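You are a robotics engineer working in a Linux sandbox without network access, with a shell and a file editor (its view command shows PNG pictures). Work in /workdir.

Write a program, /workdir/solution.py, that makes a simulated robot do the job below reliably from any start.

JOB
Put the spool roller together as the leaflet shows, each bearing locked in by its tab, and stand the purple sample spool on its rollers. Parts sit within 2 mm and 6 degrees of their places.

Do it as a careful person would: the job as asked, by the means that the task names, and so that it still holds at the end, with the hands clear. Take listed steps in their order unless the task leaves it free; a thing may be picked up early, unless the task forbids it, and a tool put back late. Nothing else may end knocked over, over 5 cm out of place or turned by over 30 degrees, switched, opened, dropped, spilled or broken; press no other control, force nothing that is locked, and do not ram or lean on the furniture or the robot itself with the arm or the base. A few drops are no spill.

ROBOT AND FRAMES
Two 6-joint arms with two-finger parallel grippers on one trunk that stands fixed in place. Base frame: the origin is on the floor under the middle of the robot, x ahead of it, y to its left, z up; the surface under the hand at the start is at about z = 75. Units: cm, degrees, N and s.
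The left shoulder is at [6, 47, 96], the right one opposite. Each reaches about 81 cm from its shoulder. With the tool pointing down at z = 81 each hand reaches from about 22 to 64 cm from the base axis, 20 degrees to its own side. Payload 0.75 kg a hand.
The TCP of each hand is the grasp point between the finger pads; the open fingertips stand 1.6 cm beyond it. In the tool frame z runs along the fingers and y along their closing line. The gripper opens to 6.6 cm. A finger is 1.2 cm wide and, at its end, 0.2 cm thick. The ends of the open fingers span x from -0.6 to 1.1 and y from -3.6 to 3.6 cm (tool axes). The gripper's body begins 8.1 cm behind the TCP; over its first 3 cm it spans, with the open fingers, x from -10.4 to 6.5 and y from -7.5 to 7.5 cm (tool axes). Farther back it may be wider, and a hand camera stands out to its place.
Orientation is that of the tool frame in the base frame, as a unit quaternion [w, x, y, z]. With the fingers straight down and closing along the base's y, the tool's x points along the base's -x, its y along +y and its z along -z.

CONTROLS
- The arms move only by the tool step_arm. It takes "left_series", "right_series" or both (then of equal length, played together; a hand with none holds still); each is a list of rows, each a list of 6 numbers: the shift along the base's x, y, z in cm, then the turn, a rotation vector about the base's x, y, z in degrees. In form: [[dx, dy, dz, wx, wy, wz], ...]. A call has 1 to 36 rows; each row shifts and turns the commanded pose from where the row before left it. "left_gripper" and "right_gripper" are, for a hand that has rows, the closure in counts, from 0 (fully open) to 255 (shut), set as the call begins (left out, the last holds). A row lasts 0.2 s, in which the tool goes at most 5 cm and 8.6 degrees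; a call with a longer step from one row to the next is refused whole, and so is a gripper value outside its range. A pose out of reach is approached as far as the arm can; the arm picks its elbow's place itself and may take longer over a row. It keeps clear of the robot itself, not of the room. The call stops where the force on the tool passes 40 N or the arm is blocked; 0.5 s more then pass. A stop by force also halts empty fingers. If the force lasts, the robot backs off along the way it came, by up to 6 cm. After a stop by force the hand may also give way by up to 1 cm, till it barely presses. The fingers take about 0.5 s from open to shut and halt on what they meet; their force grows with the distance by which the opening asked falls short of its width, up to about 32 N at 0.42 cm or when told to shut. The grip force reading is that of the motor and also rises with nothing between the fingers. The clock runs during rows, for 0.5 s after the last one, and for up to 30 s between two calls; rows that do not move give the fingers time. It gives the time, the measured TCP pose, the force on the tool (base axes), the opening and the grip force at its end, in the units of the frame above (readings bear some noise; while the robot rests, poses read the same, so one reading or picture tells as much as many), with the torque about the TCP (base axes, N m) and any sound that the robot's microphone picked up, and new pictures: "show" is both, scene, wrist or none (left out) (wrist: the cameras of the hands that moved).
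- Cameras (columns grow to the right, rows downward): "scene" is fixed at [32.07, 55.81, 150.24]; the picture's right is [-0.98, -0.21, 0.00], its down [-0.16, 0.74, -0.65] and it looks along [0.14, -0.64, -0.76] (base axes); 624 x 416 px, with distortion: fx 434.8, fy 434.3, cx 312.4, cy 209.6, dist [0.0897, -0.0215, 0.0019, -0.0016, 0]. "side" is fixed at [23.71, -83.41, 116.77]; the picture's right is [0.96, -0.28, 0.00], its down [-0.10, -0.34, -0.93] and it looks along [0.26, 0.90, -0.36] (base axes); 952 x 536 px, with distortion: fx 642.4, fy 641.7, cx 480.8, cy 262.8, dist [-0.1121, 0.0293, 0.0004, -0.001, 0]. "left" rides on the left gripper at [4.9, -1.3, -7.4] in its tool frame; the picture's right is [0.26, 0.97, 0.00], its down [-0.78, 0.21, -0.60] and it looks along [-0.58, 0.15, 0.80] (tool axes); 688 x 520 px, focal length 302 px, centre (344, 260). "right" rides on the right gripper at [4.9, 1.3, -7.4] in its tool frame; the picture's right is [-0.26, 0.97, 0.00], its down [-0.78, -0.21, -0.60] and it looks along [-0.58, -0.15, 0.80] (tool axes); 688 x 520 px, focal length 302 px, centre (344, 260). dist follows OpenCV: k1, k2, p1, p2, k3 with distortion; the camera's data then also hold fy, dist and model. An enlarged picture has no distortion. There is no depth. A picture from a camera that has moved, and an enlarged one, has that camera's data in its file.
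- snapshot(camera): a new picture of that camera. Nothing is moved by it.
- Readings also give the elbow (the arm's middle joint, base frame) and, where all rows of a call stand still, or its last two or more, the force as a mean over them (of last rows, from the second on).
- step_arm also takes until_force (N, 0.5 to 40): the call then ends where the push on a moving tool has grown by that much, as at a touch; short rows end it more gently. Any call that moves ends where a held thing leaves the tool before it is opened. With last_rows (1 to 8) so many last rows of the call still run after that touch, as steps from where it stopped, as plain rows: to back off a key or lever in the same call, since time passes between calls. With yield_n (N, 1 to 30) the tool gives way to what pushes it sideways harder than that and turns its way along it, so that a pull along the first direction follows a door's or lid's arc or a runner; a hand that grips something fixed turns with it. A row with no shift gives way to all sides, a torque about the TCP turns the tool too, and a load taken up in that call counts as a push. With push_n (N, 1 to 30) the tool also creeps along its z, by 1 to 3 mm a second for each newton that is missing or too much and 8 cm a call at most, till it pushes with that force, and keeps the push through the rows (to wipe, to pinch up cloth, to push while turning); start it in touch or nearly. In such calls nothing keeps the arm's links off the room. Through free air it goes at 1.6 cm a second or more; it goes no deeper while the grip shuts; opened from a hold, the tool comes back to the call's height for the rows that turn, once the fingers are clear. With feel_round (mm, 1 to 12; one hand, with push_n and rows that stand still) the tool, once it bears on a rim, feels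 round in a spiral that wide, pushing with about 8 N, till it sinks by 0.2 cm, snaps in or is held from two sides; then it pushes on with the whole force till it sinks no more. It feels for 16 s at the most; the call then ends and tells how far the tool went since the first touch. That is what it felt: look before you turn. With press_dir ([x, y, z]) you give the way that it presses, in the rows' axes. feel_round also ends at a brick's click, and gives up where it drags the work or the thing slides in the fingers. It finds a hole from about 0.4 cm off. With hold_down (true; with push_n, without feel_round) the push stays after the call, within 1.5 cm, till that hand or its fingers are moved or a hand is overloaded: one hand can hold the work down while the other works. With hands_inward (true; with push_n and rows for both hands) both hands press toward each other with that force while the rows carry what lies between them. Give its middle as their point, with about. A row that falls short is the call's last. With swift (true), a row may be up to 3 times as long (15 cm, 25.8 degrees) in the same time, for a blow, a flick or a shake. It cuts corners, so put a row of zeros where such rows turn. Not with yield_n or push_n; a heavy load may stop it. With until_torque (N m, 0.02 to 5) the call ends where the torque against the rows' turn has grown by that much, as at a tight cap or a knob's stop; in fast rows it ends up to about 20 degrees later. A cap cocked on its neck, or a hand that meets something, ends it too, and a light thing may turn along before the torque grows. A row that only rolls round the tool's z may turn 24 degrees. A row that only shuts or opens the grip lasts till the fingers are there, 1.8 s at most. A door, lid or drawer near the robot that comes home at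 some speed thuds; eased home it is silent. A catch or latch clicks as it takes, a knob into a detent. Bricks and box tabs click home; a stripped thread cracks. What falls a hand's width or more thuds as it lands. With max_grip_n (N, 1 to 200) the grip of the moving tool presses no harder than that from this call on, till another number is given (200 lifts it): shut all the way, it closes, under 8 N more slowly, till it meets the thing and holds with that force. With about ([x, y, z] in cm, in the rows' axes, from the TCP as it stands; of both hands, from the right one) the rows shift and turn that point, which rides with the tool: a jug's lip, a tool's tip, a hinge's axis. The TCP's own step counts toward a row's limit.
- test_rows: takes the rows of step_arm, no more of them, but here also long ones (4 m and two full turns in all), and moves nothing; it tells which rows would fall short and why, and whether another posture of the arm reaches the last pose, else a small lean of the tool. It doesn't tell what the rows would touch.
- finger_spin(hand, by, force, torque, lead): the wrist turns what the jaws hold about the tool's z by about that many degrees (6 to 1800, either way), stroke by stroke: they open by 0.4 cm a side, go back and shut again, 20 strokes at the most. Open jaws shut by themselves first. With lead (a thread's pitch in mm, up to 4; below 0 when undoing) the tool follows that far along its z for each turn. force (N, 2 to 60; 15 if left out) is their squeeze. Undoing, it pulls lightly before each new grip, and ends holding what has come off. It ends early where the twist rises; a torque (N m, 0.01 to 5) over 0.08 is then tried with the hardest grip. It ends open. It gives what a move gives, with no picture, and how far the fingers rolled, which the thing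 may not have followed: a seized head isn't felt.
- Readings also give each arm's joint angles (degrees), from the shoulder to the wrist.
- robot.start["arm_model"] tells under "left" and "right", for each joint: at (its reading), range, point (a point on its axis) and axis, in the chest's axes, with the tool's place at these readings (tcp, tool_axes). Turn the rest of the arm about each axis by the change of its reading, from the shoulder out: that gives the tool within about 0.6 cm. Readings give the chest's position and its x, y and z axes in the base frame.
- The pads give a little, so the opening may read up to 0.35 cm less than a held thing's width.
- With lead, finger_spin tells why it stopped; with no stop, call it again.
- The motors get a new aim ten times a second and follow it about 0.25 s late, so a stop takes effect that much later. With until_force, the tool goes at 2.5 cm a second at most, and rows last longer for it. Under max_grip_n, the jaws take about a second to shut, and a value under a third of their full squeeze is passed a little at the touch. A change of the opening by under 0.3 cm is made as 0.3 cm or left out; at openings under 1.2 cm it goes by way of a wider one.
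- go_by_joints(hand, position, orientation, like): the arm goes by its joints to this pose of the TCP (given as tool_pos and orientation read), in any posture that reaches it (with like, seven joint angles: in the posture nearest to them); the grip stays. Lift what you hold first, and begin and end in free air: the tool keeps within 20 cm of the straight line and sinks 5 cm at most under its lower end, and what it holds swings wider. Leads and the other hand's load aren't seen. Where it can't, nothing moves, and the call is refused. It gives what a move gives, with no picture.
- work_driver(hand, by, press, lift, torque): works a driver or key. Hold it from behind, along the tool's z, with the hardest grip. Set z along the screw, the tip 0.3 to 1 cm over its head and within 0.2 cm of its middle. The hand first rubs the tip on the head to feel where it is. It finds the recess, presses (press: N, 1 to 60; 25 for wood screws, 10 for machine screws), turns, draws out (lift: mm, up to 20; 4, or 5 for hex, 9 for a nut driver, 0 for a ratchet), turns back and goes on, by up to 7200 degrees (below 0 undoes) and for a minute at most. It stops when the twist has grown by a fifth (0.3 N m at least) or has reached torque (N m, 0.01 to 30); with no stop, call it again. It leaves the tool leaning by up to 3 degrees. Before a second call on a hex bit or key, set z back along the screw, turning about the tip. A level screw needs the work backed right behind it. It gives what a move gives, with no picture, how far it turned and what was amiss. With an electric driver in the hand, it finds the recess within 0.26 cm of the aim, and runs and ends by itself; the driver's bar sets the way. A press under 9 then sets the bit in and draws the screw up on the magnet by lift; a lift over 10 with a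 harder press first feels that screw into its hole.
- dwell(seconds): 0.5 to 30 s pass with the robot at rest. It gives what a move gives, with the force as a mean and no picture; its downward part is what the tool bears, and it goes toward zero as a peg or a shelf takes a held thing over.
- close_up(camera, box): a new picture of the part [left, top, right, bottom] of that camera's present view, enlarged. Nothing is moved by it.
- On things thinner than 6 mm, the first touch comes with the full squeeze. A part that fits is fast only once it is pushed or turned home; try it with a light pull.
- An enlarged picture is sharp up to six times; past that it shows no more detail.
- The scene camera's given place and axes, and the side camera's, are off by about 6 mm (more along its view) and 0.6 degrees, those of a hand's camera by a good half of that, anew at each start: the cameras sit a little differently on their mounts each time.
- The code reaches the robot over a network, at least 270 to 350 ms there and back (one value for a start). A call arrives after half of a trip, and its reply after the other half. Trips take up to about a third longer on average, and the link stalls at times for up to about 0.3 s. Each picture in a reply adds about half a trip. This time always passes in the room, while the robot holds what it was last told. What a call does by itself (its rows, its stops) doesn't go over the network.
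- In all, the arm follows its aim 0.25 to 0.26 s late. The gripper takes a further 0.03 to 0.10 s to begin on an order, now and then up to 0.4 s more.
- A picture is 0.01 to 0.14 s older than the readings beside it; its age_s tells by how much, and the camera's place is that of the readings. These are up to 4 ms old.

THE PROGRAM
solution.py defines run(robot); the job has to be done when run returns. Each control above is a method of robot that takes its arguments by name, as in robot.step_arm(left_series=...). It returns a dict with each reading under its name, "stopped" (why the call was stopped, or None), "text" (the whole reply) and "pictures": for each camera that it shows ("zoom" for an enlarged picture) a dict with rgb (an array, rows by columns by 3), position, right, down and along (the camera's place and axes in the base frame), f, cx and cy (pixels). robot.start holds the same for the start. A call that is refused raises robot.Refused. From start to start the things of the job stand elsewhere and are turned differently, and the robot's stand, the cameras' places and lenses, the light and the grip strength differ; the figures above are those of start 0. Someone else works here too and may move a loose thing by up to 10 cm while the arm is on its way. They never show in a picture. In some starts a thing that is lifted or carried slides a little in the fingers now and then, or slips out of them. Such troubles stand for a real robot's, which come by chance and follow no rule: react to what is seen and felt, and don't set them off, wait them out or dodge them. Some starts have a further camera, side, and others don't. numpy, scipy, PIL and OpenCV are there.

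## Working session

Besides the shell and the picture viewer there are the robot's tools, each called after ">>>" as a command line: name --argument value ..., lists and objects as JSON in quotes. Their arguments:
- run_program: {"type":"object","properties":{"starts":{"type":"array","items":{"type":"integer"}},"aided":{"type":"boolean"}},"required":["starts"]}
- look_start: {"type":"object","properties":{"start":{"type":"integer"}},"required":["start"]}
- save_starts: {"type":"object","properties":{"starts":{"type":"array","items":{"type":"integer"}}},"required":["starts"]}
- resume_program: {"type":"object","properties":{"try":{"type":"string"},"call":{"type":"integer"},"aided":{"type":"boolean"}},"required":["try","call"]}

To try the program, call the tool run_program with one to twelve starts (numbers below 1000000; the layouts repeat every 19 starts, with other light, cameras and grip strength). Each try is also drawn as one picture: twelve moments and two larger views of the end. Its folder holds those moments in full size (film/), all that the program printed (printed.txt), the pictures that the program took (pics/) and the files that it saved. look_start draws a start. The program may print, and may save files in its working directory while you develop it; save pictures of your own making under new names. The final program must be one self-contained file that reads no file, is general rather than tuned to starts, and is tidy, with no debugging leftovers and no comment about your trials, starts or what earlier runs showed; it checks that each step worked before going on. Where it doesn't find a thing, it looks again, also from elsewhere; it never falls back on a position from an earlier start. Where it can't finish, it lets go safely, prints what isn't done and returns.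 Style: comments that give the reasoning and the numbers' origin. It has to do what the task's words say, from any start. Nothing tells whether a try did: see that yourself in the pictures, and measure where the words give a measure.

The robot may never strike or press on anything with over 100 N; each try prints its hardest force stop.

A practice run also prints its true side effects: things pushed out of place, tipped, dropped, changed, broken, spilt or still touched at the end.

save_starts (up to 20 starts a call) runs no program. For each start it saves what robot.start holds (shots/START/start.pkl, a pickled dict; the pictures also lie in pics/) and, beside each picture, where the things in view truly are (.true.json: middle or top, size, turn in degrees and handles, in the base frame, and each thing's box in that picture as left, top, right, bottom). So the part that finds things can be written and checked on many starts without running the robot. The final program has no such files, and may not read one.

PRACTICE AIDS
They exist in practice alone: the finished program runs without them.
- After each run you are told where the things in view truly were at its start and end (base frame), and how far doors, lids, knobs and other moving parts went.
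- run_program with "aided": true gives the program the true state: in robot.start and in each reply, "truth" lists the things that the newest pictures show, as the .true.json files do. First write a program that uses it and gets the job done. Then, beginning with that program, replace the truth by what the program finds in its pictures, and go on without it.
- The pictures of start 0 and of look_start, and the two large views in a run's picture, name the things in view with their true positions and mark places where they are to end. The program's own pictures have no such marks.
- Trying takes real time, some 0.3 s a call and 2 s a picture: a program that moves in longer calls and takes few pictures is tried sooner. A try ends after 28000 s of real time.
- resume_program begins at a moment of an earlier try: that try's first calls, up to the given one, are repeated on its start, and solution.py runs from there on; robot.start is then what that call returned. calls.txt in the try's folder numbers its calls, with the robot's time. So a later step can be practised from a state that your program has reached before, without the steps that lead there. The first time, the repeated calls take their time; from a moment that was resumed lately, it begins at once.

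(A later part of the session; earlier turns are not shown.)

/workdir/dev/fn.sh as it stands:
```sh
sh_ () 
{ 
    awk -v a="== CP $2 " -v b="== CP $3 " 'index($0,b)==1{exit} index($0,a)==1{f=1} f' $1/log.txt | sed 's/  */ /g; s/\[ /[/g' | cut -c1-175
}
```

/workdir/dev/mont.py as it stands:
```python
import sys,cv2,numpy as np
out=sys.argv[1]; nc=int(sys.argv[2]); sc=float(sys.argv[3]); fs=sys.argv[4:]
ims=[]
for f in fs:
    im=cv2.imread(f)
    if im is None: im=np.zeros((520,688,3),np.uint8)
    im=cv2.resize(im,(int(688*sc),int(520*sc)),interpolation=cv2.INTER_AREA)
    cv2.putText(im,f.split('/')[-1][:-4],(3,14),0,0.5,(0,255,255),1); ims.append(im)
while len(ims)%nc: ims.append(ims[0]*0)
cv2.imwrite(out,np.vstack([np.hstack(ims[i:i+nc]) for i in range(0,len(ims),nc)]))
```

```bash
cd /workdir/runs; . ../dev/fn.sh; sh_ 022_start79 643 693 | head -24; echo -----; sh_ 022_start82 560 607 | head -22; echo ----; sh_ 022_start84 682 733 | head -20; echo; sh_ 022_start78 248 285; sh_ 022_start86 214 250
```

```text
== CP 643 build_in guide t 1354 cpu 93 pics 182
 look guide False [31.44 29.66 77.7 ] [0. 0. 0. 0. 0. 0.] sp 0.07 sh 0.61 vw 0.88 col 0.97 p128_look_guide
 FIND AGAIN guide [31.44 29.66 77.7 ]
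 recognise left guide YES [31.38 29.74 77.79] sp 0.01 sh 0.89 vw 0.91 col 0.98 p129_rec_guide_y
 scan left [31.44 29.66 76. ] t 1371 cpu 94 []
 look guide False [31.39 29.7 77.71] [0. 0. 0. 0. 0. 0.] sp 0.07 sh 0.59 vw 0.92 col 0.97 p130_look_guide
 FIND AGAIN guide [31.39 29.7 77.71]
 recognise left guide YES [31.35 29.71 77.76] sp 0.00 sh 0.91 vw 0.93 col 0.98 p131_rec_guide_y
 scan left [31.39 29.7 76. ] t 1390 cpu 95 []
 look guide False [31.36 29.69 77.7 ] [0. 0. 0. 0. 0. 0.] sp 0.06 sh 0.59 vw 0.90 col 0.97 p132_look_guide
 FIND AGAIN guide [31.36 29.69 77.7 ]
 recognise left guide YES [31.34 29.76 77.79] sp 0.00 sh 0.94 vw 0.91 col 0.98 p133_rec_guide_y
 scan left [31.36 29.69 76. ] t 1406 cpu 97 []
 take 662 left guide cost 2.0 w 1.00 gap 1.90 lean 0 [31.35 29.72 77.71]
 last look 0.98 p134_lastlook
 took gap 0.97 miss [-0. -0.01 -0.06 0.06 -0. 0. ]
 hold 673 True [-0.09 0.03 -0.01 -0.61 -0.98 0.02] raw [-0.09 0.03 -0.01 -0.62 -0.98 0.03] lean 0 sp 0.00 sh 0.87 vw 0.68 col 0.96 p135_hold
 assembly 675 left True [0.02 -0.08 -0.02 0.38 -0.04 0.38] z 75.00 whole 0.87 sp 0.91 sh 0.95 vw 0.41 col 0.89 p136_asm
 peck 675
 glide 677 [-0.15 -0.02 1.13 0.08 -0.02 -0.13] F [-0.8 1.2 0.8]
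 glide 679 [0.09 -0.01 1.03 0.17 -0.1 -0.12] F [1. -0.8 1. ]
 glide 680 [0.07 -0.02 0.89 0.09 -0.02 0.03] F [-0.7 0.8 9.2]
 press 681 [0. 0.09 0.47 0.25 0.15 0.02] F [1.4 -1.5 1.5]
 seat 681
-----
== CP 560 build_in tab t 1183 cpu 74 pics 158
 look tab False [46.7 20.14 77.18] [0. 0. 0. 0. 0. 0.] sp 0.28 sh 0.74 vw 0.95 col 0.93 p116_look_tab
 FIND AGAIN tab [46.7 20.14 77.18]
 recognise left tab YES [46.76 20.1 77.13] sp 0.00 sh 0.96 vw 0.77 col 1.00 p117_rec_tab_y
 scan left [46.7 20.14 76. ] t 1200 cpu 76 []
 look tab False [46.75 20.13 77.19] [0. 0. 0. 0. 0. 0.] sp 0.22 sh 0.75 vw 0.95 col 0.95 p118_look_tab
 FIND AGAIN tab [46.75 20.13 77.19]
 recognise left tab YES [46.73 20.12 77.17] sp 0.00 sh 0.94 vw 0.77 col 1.00 p119_rec_tab_y
 scan left [46.75 20.13 76. ] t 1211 cpu 77 []
 look tab False [46.73 20.13 77.2 ] [0. 0. 0. 0. 0. 0.] sp 0.22 sh 0.75 vw 0.95 col 0.95 p120_look_tab
 FIND AGAIN tab [46.73 20.13 77.2 ]
 recognise left tab YES [46.75 20.11 77.15] sp 0.00 sh 0.95 vw 0.77 col 1.00 p121_rec_tab_y
 scan left [46.73 20.13 76. ] t 1222 cpu 79 []
 take 579 left tab cost 1.8 w 2.20 gap 3.10 lean 0 [46.74 20.12 77.2 ]
 last look 1.00 p122_lastlook
 took gap 2.11 miss [-0. -0.03 -0.01 -0.09 0. 0. ]
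 hold 590 True [0.01 0.01 0.04 -0.24 0.28 0.06] raw [-0.02 0.02 0.1 -0.24 0.29 0.06] lean 0 sp 0.00 sh 0.99 vw 0.73 col 0.85 p123_hold
 assembly 591 left True [0.03 0.01 -0. 0.25 0.19 0.03] z 75.01 whole 0.83 sp 0.03 sh 0.93 vw 0.79 col 1.00 p124_asm
 corner_in 591
 glide 593 [0.59 0.29 2.14 -0.01 -17.87 0.04] F [0.1 1.5 1.6]
 lean 594 [0.51 -0.17 2.17 -0.17 -18.02 -0.15] F [-2.5 5.4 0. ]
 lean 595 [0.03 -0.23 2.07 -0.14 -18.02 0.03] F [4.6 -5.5 -1.2]
----
== CP 682 build_in tab t 1406 cpu 95 pics 202
 look tab False [28.64 22.39 77.17] [0. 0. 0. 0. 0. 0.] sp 0.21 sh 0.85 vw 0.95 col 0.91 p142_look_tab
 FIND AGAIN tab [28.64 22.39 77.17]
 recognise left tab YES [28.61 22.32 77.07] sp 0.00 sh 0.96 vw 0.78 col 1.00 p143_rec_tab_y
 scan left [28.64 22.39 76. ] t 1417 cpu 97 []
 look tab False [28.61 22.4 77.19] [0. 0. 0. 0. 0. 0.] sp 0.22 sh 0.84 vw 0.95 col 0.95 p144_look_tab
 FIND AGAIN tab [28.61 22.4 77.19]
 recognise left tab YES [28.61 22.3 77.06] sp 0.00 sh 0.96 vw 0.78 col 1.00 p145_rec_tab_y
 scan left [28.61 22.4 76. ] t 1429 cpu 98 []
 look tab False [28.61 22.38 77.19] [0. 0. 0. 0. 0. 0.] sp 0.22 sh 0.85 vw 0.95 col 0.95 p146_look_tab
 FIND AGAIN tab [28.61 22.38 77.19]
 recognise left tab YES [28.62 22.29 77.1 ] sp 0.00 sh 0.95 vw 0.77 col 1.00 p147_rec_tab_y
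 scan left [28.61 22.38 76. ] t 1441 cpu 99 []
 take 700 left tab cost 1.6 w 2.20 gap 3.10 lean 0 [28.62 22.35 77.19]
 last look 0.78 p148_lastlook
 took gap 2.09 miss [0. 0.07 -0.11 0.25 -0. 0. ]
 hold 710 True [0.03 -0.11 -0.02 3.37 0.13 0.55] raw [0.02 -0.1 -0. 3.42 0.13 0.56] lean 0 sp 0.00 sh 0.69 vw 0.77 col 0.75 p149_hold
 assembly 711 left True [-0.01 -0. -0.01 -0.14 0.53 0.12] z 75.00 whole 0.90 sp 0.05 sh 0.94 vw 0.59 col 1.00 p150_asm
 corner_in 711
 glide 714 [-0.62 0.33 2.1 0.19 18.25 0.01] F [0.1 -1.2 1.4]

== CP 248 build_in roller t 502 cpu 47 pics 96
 look roller True [55.55 16.89 76.69] [-0.08 0.02 -0. -0.16 -0. -0.08] sp 0.12 sh 0.90 vw 1.00 col 1.00 p062_look_roller
 take 252 left roller cost 5.1 w 1.80 gap 2.70 lean 24 [55.55 16.89 76.69]
 last look 1.00 p063_lastlook
 took gap 1.68 miss [0. 0.05 -0.01 0.09 0. 0. ]
 hold 266 True [0.04 0. 0. 0.03 0.69 0.06] raw [0.04 0. -0.01 0.03 0.69 0.06] lean 27 sp 0.29 sh 0.82 vw 0.82 col 0.58 p064_hold
 assembly 268 left True [0.01 -0.14 0.04 -0.18 0.33 0.11] z 75.02 whole 0.81 sp 0.29 sh 0.90 vw 0.51 col 1.00 p065_asm
 tilt_in 268
 glide 273 [-0.96 1.04 2.44 9.04 0.25 -0.27] F [-6.9 7.3 2.2]
 glide 274 [-0.86 0.86 2.46 8.93 0.02 -0.12] F [3.8 -4.7 2.2]
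 glide 275 [-0.09 -0.13 1.62 0.36 0.07 -0.29] F [7.2 -7.9 -1.3]
 glide 276 [0.08 -0.13 1.29 -0.09 -0.16 -0.32] F [2.4 -2. 1.9]
 seat 276
 glide 277 [0.16 -0.19 0.84 -0.12 -0.09 -0.01] F [-4. 4.7 2.7]
 glide 278 [0.28 -0.34 0.78 -0.39 0.02 -0.39] F [-4.6 6.8 8.2]
 press 279 [0.12 0. -0.09 0.38 0.88 -0.51] F [-2.1 2.7 4. ]
 assembly 284 left True [0.05 -0.04 -0.01 0.52 0. -0.62] z 75.01 whole 0.83 sp 0.10 sh 0.93 vw 0.70 col 0.95 p066_asm
 sits 285 left roller True [0.01 0.11 0.08 -0.11 0. 0.02] sp 0.02 sh 0.92 vw 0.73 col 0.94 p067_sits
== CP 214 build_in roller t 450 cpu 43 pics 86
 look roller True [54.99 15.13 76.7 ] [0.03 -0.01 0.01 -0.35 0. 0.01] sp 0.04 sh 0.87 vw 1.00 col 0.98 p052_look_roller
 take 218 left roller cost 2.7 w 1.80 gap 2.70 lean 13 [54.99 15.13 76.7 ]
 last look 0.98 p053_lastlook
 took gap 1.66 miss [0. 0.03 0.07 0. 0. 0. ]
 hold 232 True [0.04 0.01 0.02 -0.04 -0.09 0.1 ] raw [0.03 0.02 0.04 -0.04 -0.09 0.1 ] lean 16 sp 0.08 sh 0.90 vw 0.88 col 0.62 p054_hold
 assembly 233 left True [0. -0.01 0.04 -0.39 0.15 -0.04] z 75.01 whole 0.93 sp 0.18 sh 0.88 vw 0.46 col 1.00 p055_asm
 tilt_in 233
 glide 238 [-0.12 0.34 3.1 8.73 -0.06 -0.01] F [0.5 0. 0.3]
 glide 239 [-0.34 0.42 2.72 9.37 -0.03 0.21] F [-1.5 2.8 0. ]
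 glide 241 [-0.27 -0.16 1.93 0.58 0.28 -0.31] F [2.4 -4.3 -1.6]
 glide 242 [-0.09 -0.13 1.16 0. 0.05 -0.09] F [0.1 0.3 0.7]
 seat 242
 glide 243 [-0.12 -0. 0.49 0.3 0.08 0.29] F [-1.3 3.1 1.3]
 glide 244 [-0.09 -0.04 -0.01 0.25 0.14 0.06] F [-0.9 1.7 2.4]
 assembly 249 left True [-0.09 -0.07 -0.02 -0.06 -0.13 0.11] z 74.99 whole 0.84 sp 0.15 sh 0.92 vw 0.55 col 1.00 p056_asm
 sits 250 left roller True [0.05 0.03 -0.08 -0.05 -0. -0.09] sp 0.00 sh 0.89 vw 0.92 col 0.95 p057_sits
```

```bash
cd /workdir/runs; . ../dev/fn.sh; sh_ 022_start81 152 241 ; echo -----; sh_ 022_start84 187 295 
```

```text
== CP 152 build_in frame t 316 cpu 35 pics 69
 look frame True [41.39 -28.62 77.89] [-0.06 0.03 -0. -0.18 -0.22 -0.11] sp 0.05 sh 0.89 vw 0.90 col 0.98 p037_look_frame
 take 155 right frame cost 1.3 w 1.13 gap 2.33 lean 0 [41.39 -28.62 77.89]
 last look 1.00 p038_lastlook
 took gap 1.07 miss [-0.05 0. 0.08 0. 0.22 0. ]
 hold 166 True [0.02 0.04 0.02 -0.44 -0.06 -0.11] raw [0.02 0.04 0.04 -0.44 -0.06 -0.11] lean 1 sp 0.13 sh 0.92 vw 0.75 col 0.96 p039_hold
 assembly 168 right True [0.06 -0.1 -0. -2.97 1.37 -0.16] z 74.99 whole 0.93 sp 0.98 sh 0.96 vw 0.43 col 0.89 p040_asm
 peck 168
 glide 170 [0.11 0.08 1.26 0.15 -0.31 -0.1 ] F [-0.9 -0.9 3.7]
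 glide 171 [0.13 0.13 1.23 0.38 -0.43 -0.1 ] F [-3. -2.7 14.7]
 press 172 [0.14 0.14 1.23 0.38 -0.43 -0.1 ] F [-0.1 -0.3 9.6]
 glide 174 [0.04 0.15 1.21 0.26 -0.1 0.25] F [0.6 -0.4 8.9]
 glide 176 [-0.15 -0.12 1.16 0.16 -0.07 -0.55] F [-0.8 -0.4 8.2]
 glide 178 [0.07 0.04 1.19 0.15 -0.32 0.02] F [-0.6 0.5 4.7]
 glide 179 [0.06 0.08 0.99 0.15 -0.32 0.13] F [-2.1 -1.6 7.8]
 press 180 [0.04 0.08 0.94 0.15 -0.32 0.13] F [0.3 0. 7.2]
 glide 182 [-0.12 0.06 0.99 0.16 0.03 -0.09] F [0.3 0.1 0.2]
 glide 183 [-0.02 0.09 0.88 0.04 -0.32 0.13] F [-2.7 -2.7 6.5]
 press 184 [-0.15 0.06 0.74 0.04 -0.21 0.13] F [-1.7 -2.2 3.8]
 hold 186 True [0.46 -0.03 -0.03 0.42 6.29 0.31] raw [0.47 -0.03 -0.04 0.42 6.3 0.31] lean 4 sp 0.08 sh 0.91 vw 0.75 col 0.89 p041_hold
 assembly 188 right True [-0.18 -0.17 0.01 -2.28 0.07 -0.35] z 75.00 whole 0.94 sp 0.98 sh 0.88 vw 0.43 col 0.79 p042_asm
 glide 190 [0.12 0.08 1.4 0.52 -0.4 -0.27] F [-0.4 -1.7 2.5]
 glide 192 [-0.15 -0.24 1.27 -0.05 -0.18 -0.01] F [1.5 2.6 8.2]
 glide 194 [0.12 0.14 1.36 0.3 -0.3 0.09] F [-2.7 -2.8 2.7]
 glide 196 [0.01 0.01 1.35 0.18 -0.06 -0.01] F [-0.6 0.8 5. ]
 glide 197 [0.06 0.12 1.11 0.53 -0.31 0.07] F [-1.7 -0.7 7.5]
 press 198 [0.05 0.12 1.09 0.53 -0.19 0.08] F [-1.8 -2.8 5.7]
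 glide 200 [-0.13 0.13 1.11 0.07 0.27 0.23] F [-0.9 0.9 4.7]
 glide 201 [-0.1 0.15 1.06 0.19 0.15 0.22] F [-3.4 -1.9 10.2]
 press 202 [-0.09 0.15 1.06 0.19 0.04 0.22] F [0.1 -0.6 9.7]
 glide 204 [-0.03 0.01 1. 0.06 -0.18 -0.02] F [3.9 3.7 2.3]
 glide 205 [-0.02 0.03 1.01 0.17 -0.17 -0.14] F [-4.7 -4.3 9.7]
 press 206 [-0.02 0.03 1. 0.17 -0.17 -0.14] F [-1.5 -1.8 8.3]
 glide 208 [-0.05 -0.09 1.13 0.07 0.04 0.11] F [-0.4 0.2 0.8]
 glide 209 [-0.02 -0.07 1.02 0.06 -0.06 -0.01] F [-0.6 0.1 10.5]
 press 210 [0. -0.06 1.02 0.29 -0.29 -0.15] F [1. 1.5 8.5]
 hold 212 True [0.32 -0.01 -0.06 0.08 4.4 -0.06] raw [0.32 -0.01 -0.07 0.08 4.41 -0.06] lean 10 sp 0.05 sh 0.94 vw 0.71 col 0.95 p043_hold
 assembly 214 right True [0.06 0.58 -0.02 5.56 -0.85 -1.52] z 74.98 whole 0.93 sp 0.31 sh 0.91 vw 0.46 col 0.79 p044_asm
 glide 216 [-0.01 -0.17 1.17 0.11 -0.16 0.05] F [0.2 0.3 0.8]
 glide 217 [0.18 0.07 0.95 0.45 -0.27 0.02] F [-4.4 -5.1 4.2]
 press 218 [0.18 0.07 0.95 0.45 -0.27 0.02] F [-2.3 -2.8 6.1]
 glide 220 [0.14 0. 1.18 0.11 -0.04 0.05] F [0.7 0.9 0.8]
 glide 221 [0.24 0.08 0.95 0.22 -0.16 0.04] F [0.2 -0.6 9. ]
 press 222 [0.25 0.07 0.94 0.23 -0.16 0.16] F [1.9 1.5 8.6]
 glide 224 [0.17 0.01 1.08 0.31 -0.15 -0.2 ] F [0.6 0.4 1.1]
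 glide 226 [0.01 -0.04 1.03 -0.23 0.07 0.09] F [-2.7 -1.6 0.9]
 glide 228 [0.1 0.2 1.16 0.32 -0.15 -0.2 ] F [0.2 0.2 1.5]
 glide 229 [0.12 0.27 0.98 0.22 -0.15 -0.07] F [-2.6 -4.5 5.8]
 press 230 [0.18 0.31 0.99 0.34 -0.49 0.03] F [0.2 0. 7.2]
 glide 232 [-0.11 0.2 1.1 0.33 -0.37 -0.08] F [0.5 -0.2 0.6]
 glide 233 [-0.22 0.02 0.49 -0.23 0.07 0.08] F [-3.2 -2.3 1. ]
 seat 233
 glide 234 [-0.22 0.08 -0. -0.01 -0.04 0.06] F [-0.7 -1.4 3.6]
 assembly 240 right True [0.01 0.01 0.02 0.24 0.02 0.07] z 75.00 whole 0.90 sp 0.25 sh 0.94 vw 0.44 col 0.77 p045_asm
 sits 241 right frame True [0.04 -0.04 -0. -0.12 -0.15 0.07] sp 0.10 sh 0.98 vw 0.96 col 0.82 p046_sits
-----
== CP 187 build_in frame t 408 cpu 53 pics 106
 look frame True [36.23 -14.25 77.9 ] [0. 0.01 -0. -0.01 0.07 0.01] sp 0.06 sh 0.94 vw 0.98 col 0.97 p055_look_frame
 take 190 right frame cost 1.7 w 1.13 gap 2.33 lean 0 [36.23 -14.25 77.9 ]
 last look 0.93 p056_lastlook
 took gap 1.06 miss [-0.06 0. -0. 0. 0.03 0. ]
 hold 199 True [-0.21 -0.04 -0.07 0.21 -0.14 0.38] raw [-0.25 -0.04 -0. 0.2 -0.11 0.38] lean 0 sp 0.00 sh 0.93 vw 0.71 col 0.95 p057_hold
 assembly 200 right True [0.01 -0.01 0. 0.28 0.02 0.07] z 75.00 whole 0.99 sp 0.82 sh 0.99 vw 0.45 col 1.00 p058_asm
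 peck 200
 glide 202 [-0.09 0.05 1.1 -0.19 0.22 0.11] F [0. 0.3 4. ]
 glide 203 [-0.3 -0.14 1.01 -0.51 0.7 -0.48] F [-3.6 -5.3 6.4]
 press 204 [-0.28 -0.14 1. -0.51 0.7 -0.48] F [-0.2 1.1 6.8]
 glide 206 [0.01 -0.01 1.16 -0.08 0.1 0.24] F [1.4 1.5 0.9]
 glide 207 [-0.07 -0.22 1.03 -0.53 0.22 0.12] F [-1.1 0.3 10. ]
 press 208 [-0.06 -0.21 1.03 -0.53 0.22 0.12] F [-0.5 -0.3 4.8]
 glide 210 [0.02 0.03 1.05 0.05 0.11 0. ] F [-1.5 -2.4 0.2]
 glide 211 [-0.11 -0.2 1.02 -0.42 0.33 0.23] F [-1.6 -1.4 9. ]
 press 212 [-0.1 -0.18 1.02 -0.42 0.33 0.23] F [-1.3 -0.1 4.6]
 glide 214 [-0.02 -0.01 1.11 -0.07 0.22 0.11] F [0.8 -0.2 1.4]
 glide 215 [-0.08 -0.12 1. -0.41 0.34 0.11] F [-0.5 -2.2 9.9]
 press 216 [-0.06 -0.09 1. -0.3 0.34 0.11] F [-0.5 -0.9 4.4]
 hold 218 True [0.04 -0. 0.02 -0. 0.81 0.11] raw [0.03 -0.01 0.05 -0. 0.82 0.11] lean 0 sp 0.07 sh 0.94 vw 0.72 col 0.95 p059_hold
 assembly 219 right True [-0.03 -0.12 0.01 -0.03 0.02 0.29] z 75.00 whole 0.99 sp 0.81 sh 0.99 vw 0.46 col 1.00 p060_asm
 glide 221 [-0.08 0.04 1.06 -0.15 0.22 -0.14] F [-0.5 -0.4 4.1]
 glide 222 [-0.1 0.02 1.04 -0.16 0.21 -0.02] F [-1.9 -2.4 9.7]
 press 223 [-0.1 0.01 1.05 -0.16 0.21 -0.02] F [-1.3 -0.9 7.9]
 glide 225 [-0.05 -0.09 1.06 -0.04 0.1 -0.01] F [-0.2 -0.6 2.3]
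 glide 226 [-0.17 -0.25 1.01 -0.39 0.32 0.1 ] F [-0.4 -0.4 8.4]
 press 227 [-0.14 -0.22 1. -0.39 0.21 0.1 ] F [-1.6 -2.1 5.2]
 glide 229 [0.1 0.02 1.04 0.08 -0.01 -0.01] F [-0.4 -0.8 0.6]
 glide 230 [-0.08 -0.15 0.97 -0.27 0.33 0.09] F [0.4 0.2 9.9]
 press 231 [-0.07 -0.11 0.96 -0.14 0.45 0.08] F [-1.4 -1.2 4.5]
 glide 233 [-0. -0.12 1.09 -0.27 0.09 -0.01] F [0.3 0.7 1.3]
 glide 234 [0.09 -0.08 0.79 -0.02 0.34 0.19] F [-2.7 -2.9 5.4]
 press 235 [0.15 -0.06 0.7 -0.02 0.34 0.3 ] F [-1.6 -1.1 2.6]
 hold 237 True [0.25 0. 0.01 -0.08 3.62 0.24] raw [0.25 0. 0.03 -0.08 3.62 0.24] lean 1 sp 0.04 sh 0.95 vw 0.72 col 0.77 p061_hold
 assembly 238 right True [-0.01 -0.06 -0.01 -0.01 -0.07 0.27] z 75.00 whole 1.00 sp 0.74 sh 1.00 vw 0.46 col 1.00 p062_asm
 glide 240 [0.13 0.18 1.03 0.06 -0.03 0.12] F [0.1 -0.3 3.2]
 glide 241 [0.09 0.04 1.01 -0.27 0.2 -0.02] F [-0.1 -1.7 11.7]
 press 242 [0.09 0.02 1.02 -0.39 0.2 -0.02] F [1.6 3.3 9.5]
 glide 244 [-0.02 -0.01 1.16 -0.27 0.2 -0.12] F [-0.1 0.8 0. ]
 glide 245 [-0.14 -0.16 0.96 -0.62 0.43 -0.15] F [0.3 1. 6.5]
 press 246 [-0.11 -0.16 0.93 -0.63 0.31 -0.03] F [-0.2 1. 5.7]
 glide 248 [-0.1 0.01 1.09 -0.17 0.08 0.01] F [0.1 0.7 0.1]
 glide 249 [-0.13 -0.11 0.92 -0.52 0.19 -0.02] F [-1.3 0. 6.2]
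 press 250 [-0.12 -0.11 0.9 -0.52 0.19 -0.02] F [0.4 -0.6 6.6]
 glide 252 [-0. -0.03 1.03 -0.18 -0.27 0.02] F [-3.2 -4.9 -0.5]
 glide 253 [-0.09 -0.11 0.77 -0.41 0.2 0.21] F [-0.6 0. 6.4]
 press 254 [-0.08 -0.11 0.75 -0.41 0.2 0.21] F [-1. 0.9 6.1]
 hold 256 True [0.2 0.03 -0.01 -0.34 2.85 0.23] raw [0.2 0.03 -0.02 -0.35 2.85 0.23] lean 4 sp 0.00 sh 0.96 vw 0.69 col 0.73 p063_hold
 assembly 257 right True [-0.01 -0.09 0. 0.03 -0.16 0.08] z 75.00 whole 0.99 sp 0.73 sh 0.99 vw 0.46 col 0.97 p064_asm
 glide 259 [-0.17 -0.21 1.19 -0.51 0.4 -0.07] F [-2.5 -3.8 0. ]
 glide 261 [0.19 0.09 1.03 -0.17 0.06 0.05] F [-1.2 0.5 1.2]
 glide 263 [0.21 0.11 1.02 0.05 -0.29 0.09] F [-0.4 -1.9 2.6]
 glide 265 [0.06 0.04 1.14 -0.16 0.18 -0.05] F [-0.1 0.2 0.4]
 glide 266 [-0.13 -0.23 0.97 -0.76 0.52 0.12] F [-0.3 0.1 5.5]
 press 267 [-0.11 -0.18 0.93 -0.86 0.52 -0.01] F [1.4 2.2 7.8]
 glide 269 [-0.14 0.13 1.22 -0.16 0.17 -0.17] F [-0.8 0. 0.6]
 glide 271 [-0.18 0.09 1.12 -0.27 0.29 -0.18] F [0.4 0.4 0.9]
 glide 272 [-0.18 -0.12 0.95 -0.53 0.17 0.04] F [-3.7 -4.8 3.7]
 press 273 [-0.21 -0.08 0.92 -0.41 0.29 0.04] F [-1.1 -1. 4.1]
 glide 275 [-0.08 -0.07 1.19 -0.06 -0.06 -0.02] F [0. 1.1 1. ]
 glide 276 [-0.17 -0.11 0.93 -0.28 0.29 -0.06] F [-0.7 -1.5 8.5]
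 press 277 [-0.18 -0.1 0.91 -0.29 0.41 0.04] F [1.3 1.4 9.4]
 glide 279 [-0.06 -0.18 1.12 -0.04 0.18 -0.03] F [-0.7 -0.2 0.5]
 glide 280 [-0.11 -0.16 0.94 -0.04 0.41 0.07] F [-1. -1.9 5.8]
 press 281 [-0.14 -0.14 0.9 -0.16 0.41 0.05] F [1. 1.5 7.6]
 hold 283 True [0.04 -0.02 -0.01 0.23 0.53 -0.46] raw [0.04 -0.02 -0.01 0.23 0.53 -0.46] lean 7 sp 0.00 sh 0.94 vw 0.71 col 0.68 p065_hold
 assembly 284 right True [0. -0.06 -0. 0.06 0.07 0.14] z 75.00 whole 0.98 sp 0.58 sh 0.98 vw 0.46 col 0.97 p066_asm
 glide 286 [0.1 -0.1 1.13 -0.02 0.32 -0.06] F [0. 0.8 1.4]
 glide 287 [0.23 -0.13 0.8 -0.13 0.44 0.02] F [-0.3 0.6 5.3]
 press 288 [0.36 -0.07 0.41 -0.02 0.09 0.02] F [0.8 2.1 0.7]
 seat 288
 glide 289 [0.4 -0.01 0.02 0.11 -0.02 -0.1 ] F [-1. -1.7 4.1]
 assembly 294 right True [-0.13 -0.08 0. -0.11 0.38 -0.03] z 75.00 whole 0.95 sp 0.76 sh 0.98 vw 0.70 col 0.96 p067_asm
 sits 295 right frame True [-0.05 -0.04 0.04 0.48 0.45 -0.11] sp 0.02 sh 0.94 vw 0.98 col 0.97 p068_sits
```

```bash
cd /workdir/runs; python3 ../dev/mont.py /tmp/m.png 3 0.9 022_start81/p040_asm.jpg 022_start81/p042_asm.jpg 022_start81/p044_asm.jpg 022_start79/p128_look_guide.jpg 022_start82/p116_look_tab.jpg 022_start84/p142_look_tab.jpg
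```

```text
(no output)
```

View /tmp/m.png

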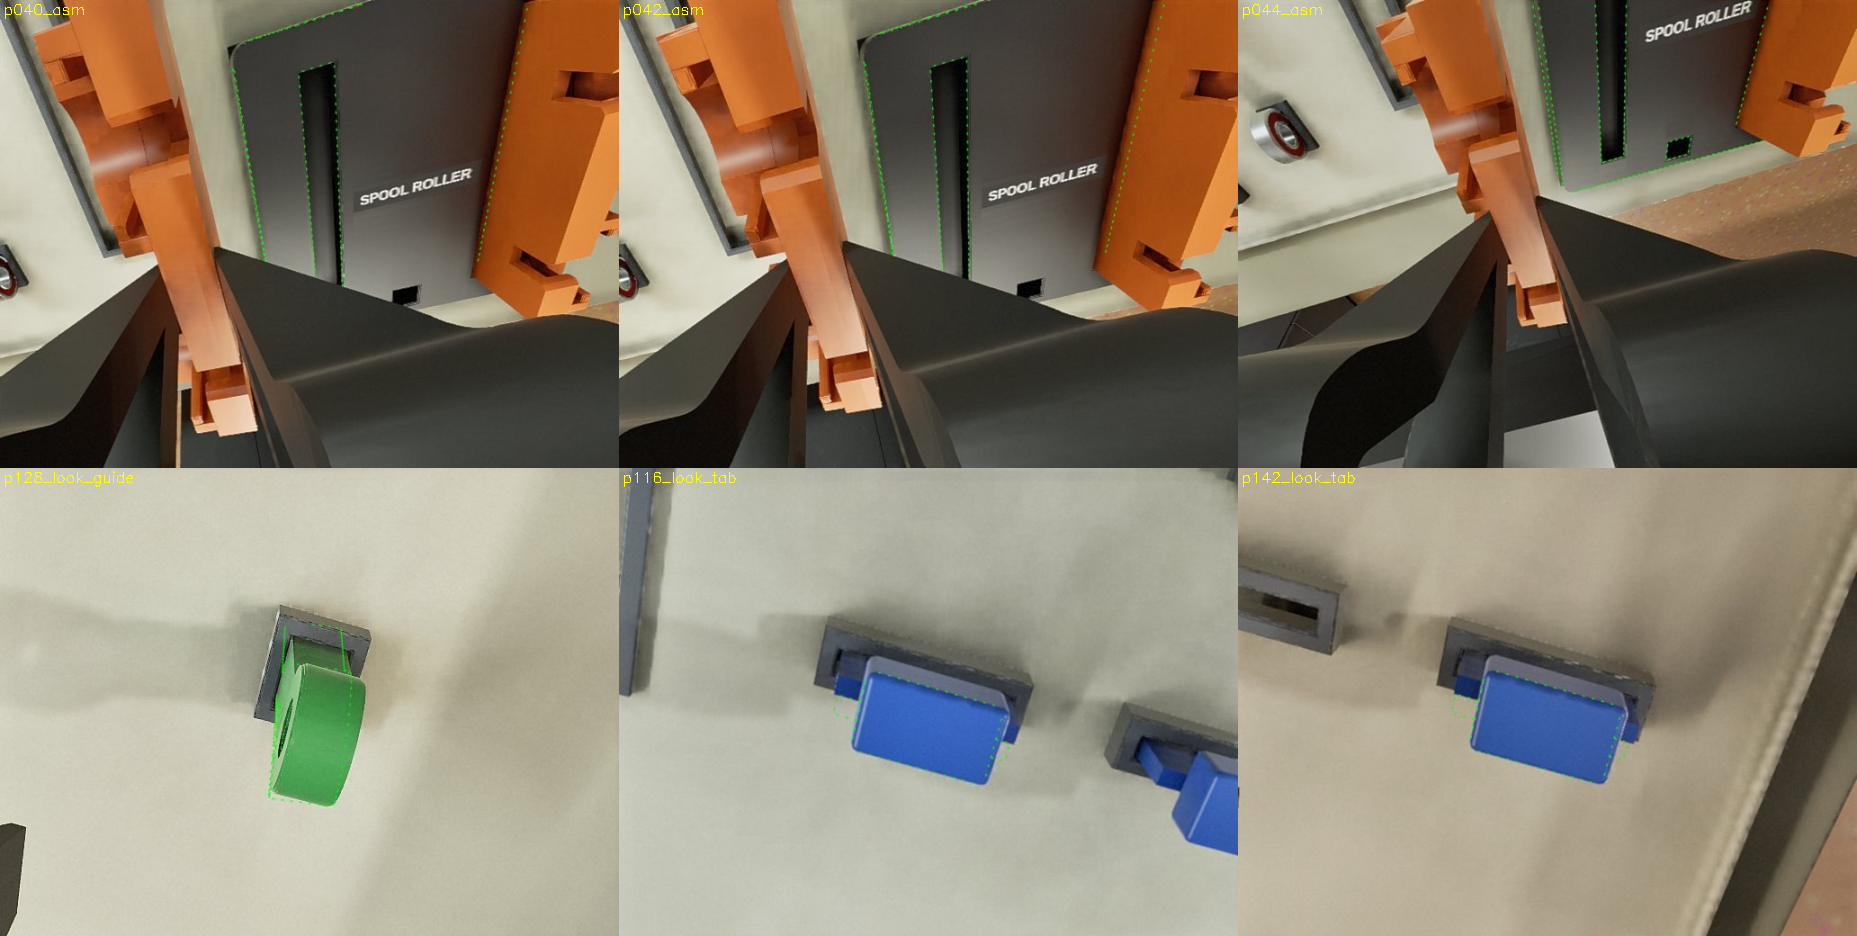

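```bash
cd /workdir/runs; . ../dev/fn.sh; sh_ 022_start78 348 410 | cut -c1-150; echo -----; sh_ 022_start80 461 529 | cut -c1-150
```

```text
== CP 348 push_home bearing t 698 cpu 57 pics 117
 assembly 351 left True [-0. -0.08 0.02 -0.29 -0.05 -0.65] z 75.02 whole 0.81 sp 0.24 sh 0.91 vw 0.83 col 0.96 p080_asm
 sits 352 left bearing True [-0.02 0.02 0.04 -0.44 -0. 0.76] out 1.44 sp 0.73 sh 0.87 vw 0.96 col 1.00 p081_sits
 assembly 353 right True [-0.05 0.08 -0.03 0.21 -0.35 0.35] z 74.98 whole 0.83 sp 0.31 sh 0.91 vw 0.81 col 0.98 p082_asm
 sits 354 right bearing True [-0.03 0.02 -0.03 -0.41 -0. -0.03] out 1.50 sp 0.75 sh 0.88 vw 0.91 col 1.00 p083_sits
 push 0.14 0 0.3 -> 1.85 [-0.04 1.75 0.02] [0.1 1.96 -0. ] [-3.6 3.5 1.2] [2.8 0.7 -1.9]
 push 0.3 0 0.3 -> 1.46 [-0.02 1.43 -0. ] [-0.03 1.49 -0. ] [-2.4 2.9 1.2] [-3.8 -2. 1.8]
 push 0.3 0 0.3 -> 1.12 [-0.01 1.11 -0.02] [0.1 1.13 0.07] [-3.4 4.2 1.6] [-3.1 -2.5 2. ]
 push 0.14 0 0.3 -> 0.87 [0.03 0.92 -0.04] [-0.04 0.82 -0.02] [-3. 3.9 2.1] [-2.7 -2. 2. ]
 push 0.14 0 0.3 -> 0.59 [0.11 0.67 0.2 ] [-0.02 0.52 0.1 ] [-3. 2.6 1. ] [-2.9 -2. 1.6]
 push 0.14 0 0.3 -> 0.51 [0.06 0.52 -0.05] [-0.08 0.5 -0.02] [-3.5 4.1 1.9] [-2.7 -3.5 1.9]
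 push 0.14 0 0.3 -> 0.44 [0.18 0.42 0.14] [-0.16 0.45 -0. ] [-4.1 5.3 1.5] [-1.7 -3.9 1.9]
 push 0.14 0 0.3 -> 0.47 [0.17 0.48 -0.1 ] [-0.17 0.46 -0.03] [0.8 1.4 2.6] [4.5 -0.9 0.2]
 push 0.14 0 1 -> 0.48 [-0.05 0.49 -0.18] [-0.11 0.47 0.1 ] [5.5 -1.9 -2.2] [6.3 0.4 -1.9]
 push -0.3 0 0 -> 0.69 [-0.37 0.8 -0.25] [0.26 0.59 -0.07] [4.8 -3.8 -2.7] [2.5 1.8 -3.6]
 push 0.14 0.12 0.3 -> 0.54 [-0.2 0.65 0.16] [-0.01 0.43 0.19] [-2.7 1.1 -1.8] [-1.2 -1.2 -0.6]
 push 0.14 0.12 0.3 -> 0.43 [-0.23 0.42 0.11] [-0.16 0.45 -0.04] [-6.2 5.8 2.3] [1.2 -1.5 2.3]
 push 0.14 0.12 0.3 -> 0.42 [-0.16 0.31 0.11] [-0.13 0.53 0.07] [-8.3 9.3 4.2] [4.7 -0.2 -2.5]
 push 0.14 0.12 2 -> 0.39 [0.06 0.16 0.13] [0.29 0.62 0.1 ] [-5.2 11. 4.1] [2.5 -4.4 -1.4]
 push -0.3 0.12 0 -> 0.46 [0.01 0.28 0.13] [0.36 0.63 0.18] [3. -3.2 -1.7] [2.1 1.2 -0.6]
 push 0.14 -0.06 0.3 -> 0.42 [0.05 0.23 0.14] [-0.21 0.61 -0.1 ] [-5.8 7.8 3.8] [-3.6 -4.8 2.4]
 push 0.14 -0.06 0.3 -> 0.40 [0.07 0.2 0.08] [-0.24 0.6 -0.08] [-7.7 7.9 5.6] [3.6 -1.4 -0.6]
 push 0.14 -0.06 3.5 -> 0.33 [0.19 0.04 0.12] [0.16 0.61 0.07] [-3.1 10.9 3.7] [2.4 -5.5 -1.2]
 push 0.14 -0.06 0.3 -> 0.28 [0.21 0.06 0.11] [0.02 0.5 -0.2 ] [-4.5 8.5 5.3] [-3.6 -5.5 1.7]
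 push 0.14 -0.06 0.3 -> 0.27 [0.2 0.09 0.05] [0.01 0.46 -0.15] [-0.6 5.2 6.2] [-0.1 -2.7 -2.1]
 push 0.14 -0.06 3.5 -> 0.26 [0.2 0.09 -0.03] [0.01 0.42 -0.11] [-0.6 10. 9.5] [0.8 -6.4 -1.7]
 push -0.3 -0.06 0 -> 0.38 [-0.18 0.29 -0.28] [0.27 0.47 0.01] [6. -4.5 -3.1] [1.7 2.9 -2.4]
 push 0.14 0.06 0.3 -> 0.30 [-0.07 0.22 -0.17] [-0.15 0.37 0.06] [-2.9 2.4 -0.3] [-3.6 -3.7 2.2]
 push 0.14 0.06 0.3 -> 0.28 [-0.04 0.21 -0.08] [-0.32 0.35 0.14] [-1.1 4.1 -0.4] [-0.1 -2.5 -1.3]
 push 0.14 0.06 5 -> 0.24 [-0.02 0.09 0.09] [0.3 0.39 -0.06] [-0.7 10. 1. ] [3. -7.3 0.2]
 push -0.3 0.06 0 -> 0.37 [-0.19 0.31 -0.07] [0.03 0.43 0.16] [4.1 -3.5 -3.3] [0.4 0.1 -1.8]
 assembly 398 left True [0.37 -0.39 0.04 -0.12 0.34 -2.1 ] z 75.02 whole 0.72 sp 0.26 sh 0.90 vw 0.84 col 0.96 p084_asm
 sits 399 left bearing False [-0.01 -0.97 -0.03 1.91 0. 4.51] out 1.44 sp 0.64 sh 0.54 vw 0.70 col 1.00 p085_sits
 assembly 402 left True [-0.05 -0. -0.01 0.19 -0.07 0.1 ] z 75.01 whole 0.78 sp 0.19 sh 0.89 vw 0.87 col 0.98 p086_asm
 sits 403 left bearing False [0. -0.95 -0.05 5.77 -0.01 11.14] out 1.44 sp 0.71 sh 0.72 vw 0.76 col 1.00 p087_sits
 assembly 405 left True [-0.01 -0.02 0. -0.02 -0.02 0.14] z 75.01 whole 0.77 sp 0.08 sh 0.90 vw 0.91 col 0.98 p088_asm
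 sits 406 left bearing False [0.01 -0.95 -0.03 0.19 -0.01 3.17] out 1.44 sp 0.63 sh 0.49 vw 0.65 col 0.77 p089_sits
 assembly 408 left True [0.1 0.04 -0. -0.09 -0.63 0.31] z 75.01 whole 0.74 sp 0.27 sh 0.91 vw 0.70 col 0.98 p090_asm
 sits 409 left bearing False [-0.02 -0.93 -0.01 4.06 -0. 4.07] out 1.44 sp 0.77 sh 0.61 vw 0.76 col 0.95 p091_sits
 look bearing True [43.22 -1.95 78.83] [-0.02 -0.89 0.04 7.69 0.48 12.83] sp 0.80 sh 0.94 vw 0.83 col 1.00 p092_look_bearing
Trying again: the bearing does not sit right
 recover 410 [(6.58, array([-18.82, -20.28, -19.08, -20.97, 19.02, -90.37]))]
-----
== CP 461 push_home bearing t 994 cpu 66 pics 140
 assembly 464 left True [-0.02 -0.08 0.01 0.08 0.34 0.2 ] z 75.00 whole 0.88 sp 0.13 sh 0.93 vw 0.54 col 0.98 p101_asm
 sits 465 left bearing True [-0.03 0.04 0. -0.46 0. -0.09] out 1.49 sp 0.76 sh 0.84 vw 0.91 col 1.00 p102_sits
 assembly 466 right True [0. 0.16 0.02 -0.13 0.35 0.52] z 75.02 whole 0.87 sp 0.25 sh 0.95 vw 0.55 col 1.00 p103_asm
 sits 467 right bearing True [-0. 0.22 -0.01 0.19 0. -1.41] out 1.67 sp 0.78 sh 0.87 vw 1.00 col 1.00 p104_sits
 push 0.14 0 0.3 -> 1.81 [-0.09 1.71 0.08] [-0.04 1.9 0.14] [-2.7 2.7 2. ] [-2.6 -1.7 1. ]
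 push 0.3 0 0.3 -> 1.38 [-0.09 1.23 0.01] [0.15 1.53 -0.14] [-4.1 3. 2.5] [-4.4 -2.3 2.1]
 push 0.3 0 0.3 -> 0.96 [-0.08 0.85 -0.01] [-0.08 1.07 0.15] [-4.3 3.9 1.6] [-0.9 -0.9 -0.9]
 push 0.14 0 0.3 -> 0.82 [0.05 0.68 0.04] [0.14 0.96 -0.11] [-3.7 3.9 0.1] [-1.9 -1.4 0.7]
 push 0.14 0 0.3 -> 0.55 [0.04 0.44 0.03] [-0.17 0.66 0.08] [-3.9 4.6 1.3] [-1.2 -1.4 -1. ]
 push 0.14 0 0.3 -> 0.45 [0.16 0.38 0.06] [-0.08 0.52 0.1 ] [-4.7 5. 2.2] [0.8 -0.8 1.2]
 push 0.14 0 0.3 -> 0.49 [0.2 0.41 -0.08] [0. 0.57 -0.19] [-0.2 2.2 1.3] [0.8 -0.6 1.7]
 push 0.14 0 1 -> 0.46 [-0.04 0.44 -0.21] [-0.06 0.48 0.01] [4.2 -2.1 -2.9] [4.1 -0.1 -1.6]
 push -0.3 0 0 -> 0.79 [-0.28 0.8 -0.14] [0.09 0.77 -0.05] [4. -5.2 -2.9] [4. 1.3 -3. ]
 push 0.14 0.12 0.3 -> 0.58 [0.07 0.65 0.24] [0.11 0.51 0.06] [-0.5 0.7 -2. ] [1.5 0.9 -3. ]
 push 0.14 0.12 0.3 -> 0.41 [0.04 0.51 0.33] [-0.14 0.31 0.37] [-4.3 3.2 2.1] [-3.7 -4. 2.9]
 push 0.14 0.12 0.3 -> 0.42 [-0.01 0.44 0.24] [-0.25 0.4 0.06] [-4.3 4.9 1.3] [1.3 -1.2 1.4]
 push 0.14 0.12 2 -> 0.39 [0.05 0.37 0.25] [-0.18 0.41 0.05] [-3.3 7.5 2.7] [6. -1.4 -2.8]
 push -0.3 0.12 0 -> 0.51 [-0.16 0.53 -0. ] [0.31 0.48 0.12] [4.8 -4. -1.8] [4.3 1.8 -2.9]
 push 0.14 -0.06 0.3 -> 0.42 [0.13 0.41 -0.14] [0.07 0.44 -0.07] [-3.8 5.5 2.3] [-5.2 -4.7 2.6]
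 push 0.14 -0.06 0.3 -> 0.42 [0.11 0.38 -0.19] [-0.15 0.47 -0.08] [-3.3 5.2 2.1] [-2.3 -3.5 2.6]
 push 0.14 -0.06 3.5 -> 0.36 [-0.05 0.28 -0.25] [0.09 0.44 0.03] [3.7 2.8 -1.4] [2.7 -5.9 -2.1]
 push 0.14 -0.06 0.3 -> 0.36 [-0.1 0.28 -0.22] [0.07 0.45 -0.14] [-0.1 2.2 -1.7] [-4.5 -7. 4.4]
 push 0.14 -0.06 3.5 -> 0.33 [0. 0.22 -0.01] [0.08 0.44 -0.13] [0. 6.7 -1.4] [2.1 -6.5 0.7]
 push -0.3 -0.06 0 -> 0.48 [-0.14 0.35 -0.11] [0.15 0.61 -0.08] [5. -4.5 -2.9] [4.3 1.2 -2.6]
 push 0.14 0.06 0.3 -> 0.27 [0.07 0.1 0.33] [0.02 0.45 0.08] [-0.9 2.6 -0.6] [-2.3 -1.3 -0.1]
 push 0.14 0.06 0.3 -> 0.25 [0.23 0.06 0.27] [-0.19 0.44 0.1 ] [-5.6 8.8 4.1] [-3.8 -4.9 3. ]
 push 0.14 0.06 5 -> 0.23 [0.28 0.05 0.22] [-0.02 0.41 0.08] [5.8 5.7 1.5] [3.9 -9.2 0. ]
 push -0.3 0.06 0 -> 0.43 [-0.4 0.22 -0.11] [0.15 0.65 -0.01] [4.8 -4.2 -2.8] [3.5 2.1 -2.7]
 assembly 509 left True [0.01 -0.13 -0.03 0.19 -0.4 -0.3 ] z 74.99 whole 0.77 sp 0.14 sh 0.89 vw 0.85 col 1.00 p105_asm
 sits 510 left bearing True [0.01 -1.27 -0.03 -0.54 0. 0.09] out 0.20 sp 0.76 sh 0.90 vw 0.63 col 1.00 p106_sits
 assembly 513 right True [0. 0.09 0.02 -0.01 0.09 0.28] z 75.01 whole 0.79 sp 0.09 sh 0.92 vw 0.85 col 0.98 p107_asm
 sits 514 right bearing True [0.01 -1.21 0.01 -0.22 0. -0.32] out 0.24 sp 0.90 sh 0.90 vw 0.76 col 1.00 p108_sits
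 assembly 517 left True [0.07 -0.09 -0.02 0.01 -0.42 0.08] z 75.00 whole 0.82 sp 0.14 sh 0.93 vw 0.79 col 1.00 p109_asm
 sits 518 left bearing True [-0.01 -1.32 -0.03 -0.55 -0. -0.29] out 0.15 sp 0.76 sh 0.91 vw 0.56 col 1.00 p110_sits
 assembly 521 right True [-0.02 0.11 0. -0.14 0.22 -0.32] z 75.00 whole 0.80 sp 0.05 sh 0.91 vw 0.78 col 0.85 p111_asm
 sits 522 right bearing False [0.01 -0.91 0.04 3.68 -0.03 -0.08] out 1.67 sp 0.74 sh 0.54 vw 0.85 col 1.00 p112_sits
 assembly 524 right True [-0.02 0.03 -0. -0.15 0.29 0.13] z 75.00 whole 0.81 sp 0.06 sh 0.94 vw 0.78 col 0.96 p113_asm
 sits 525 right bearing False [-0.01 -0.94 -0.01 6.47 -0.01 1.28] out 1.67 sp 0.79 sh 0.57 vw 0.69 col 0.97 p114_sits
 assembly 527 right True [0.03 -0.08 0. 0.34 -0.5 -0.32] z 75.00 whole 0.81 sp 0.19 sh 0.92 vw 0.71 col 0.87 p115_asm
 sits 528 right bearing False [0.02 -0.96 -0. 4.16 -0.01 2.87] out 1.67 sp 0.73 sh 0.52 vw 0.76 col 1.00 p116_sits
 look bearing True [45.46 -11.83 78.76] [-0. 1.2 -0.04 -13.79 -0.96 0.26] sp 0.77 sh 0.89 vw 0.83 col 1.00 p117_look_bearing
Trying again: the bearing does not sit right
 recover 529 [(6.58, array([3.09, -15.82, -10.43, 37.07, 3.77, 89.09]))]
```

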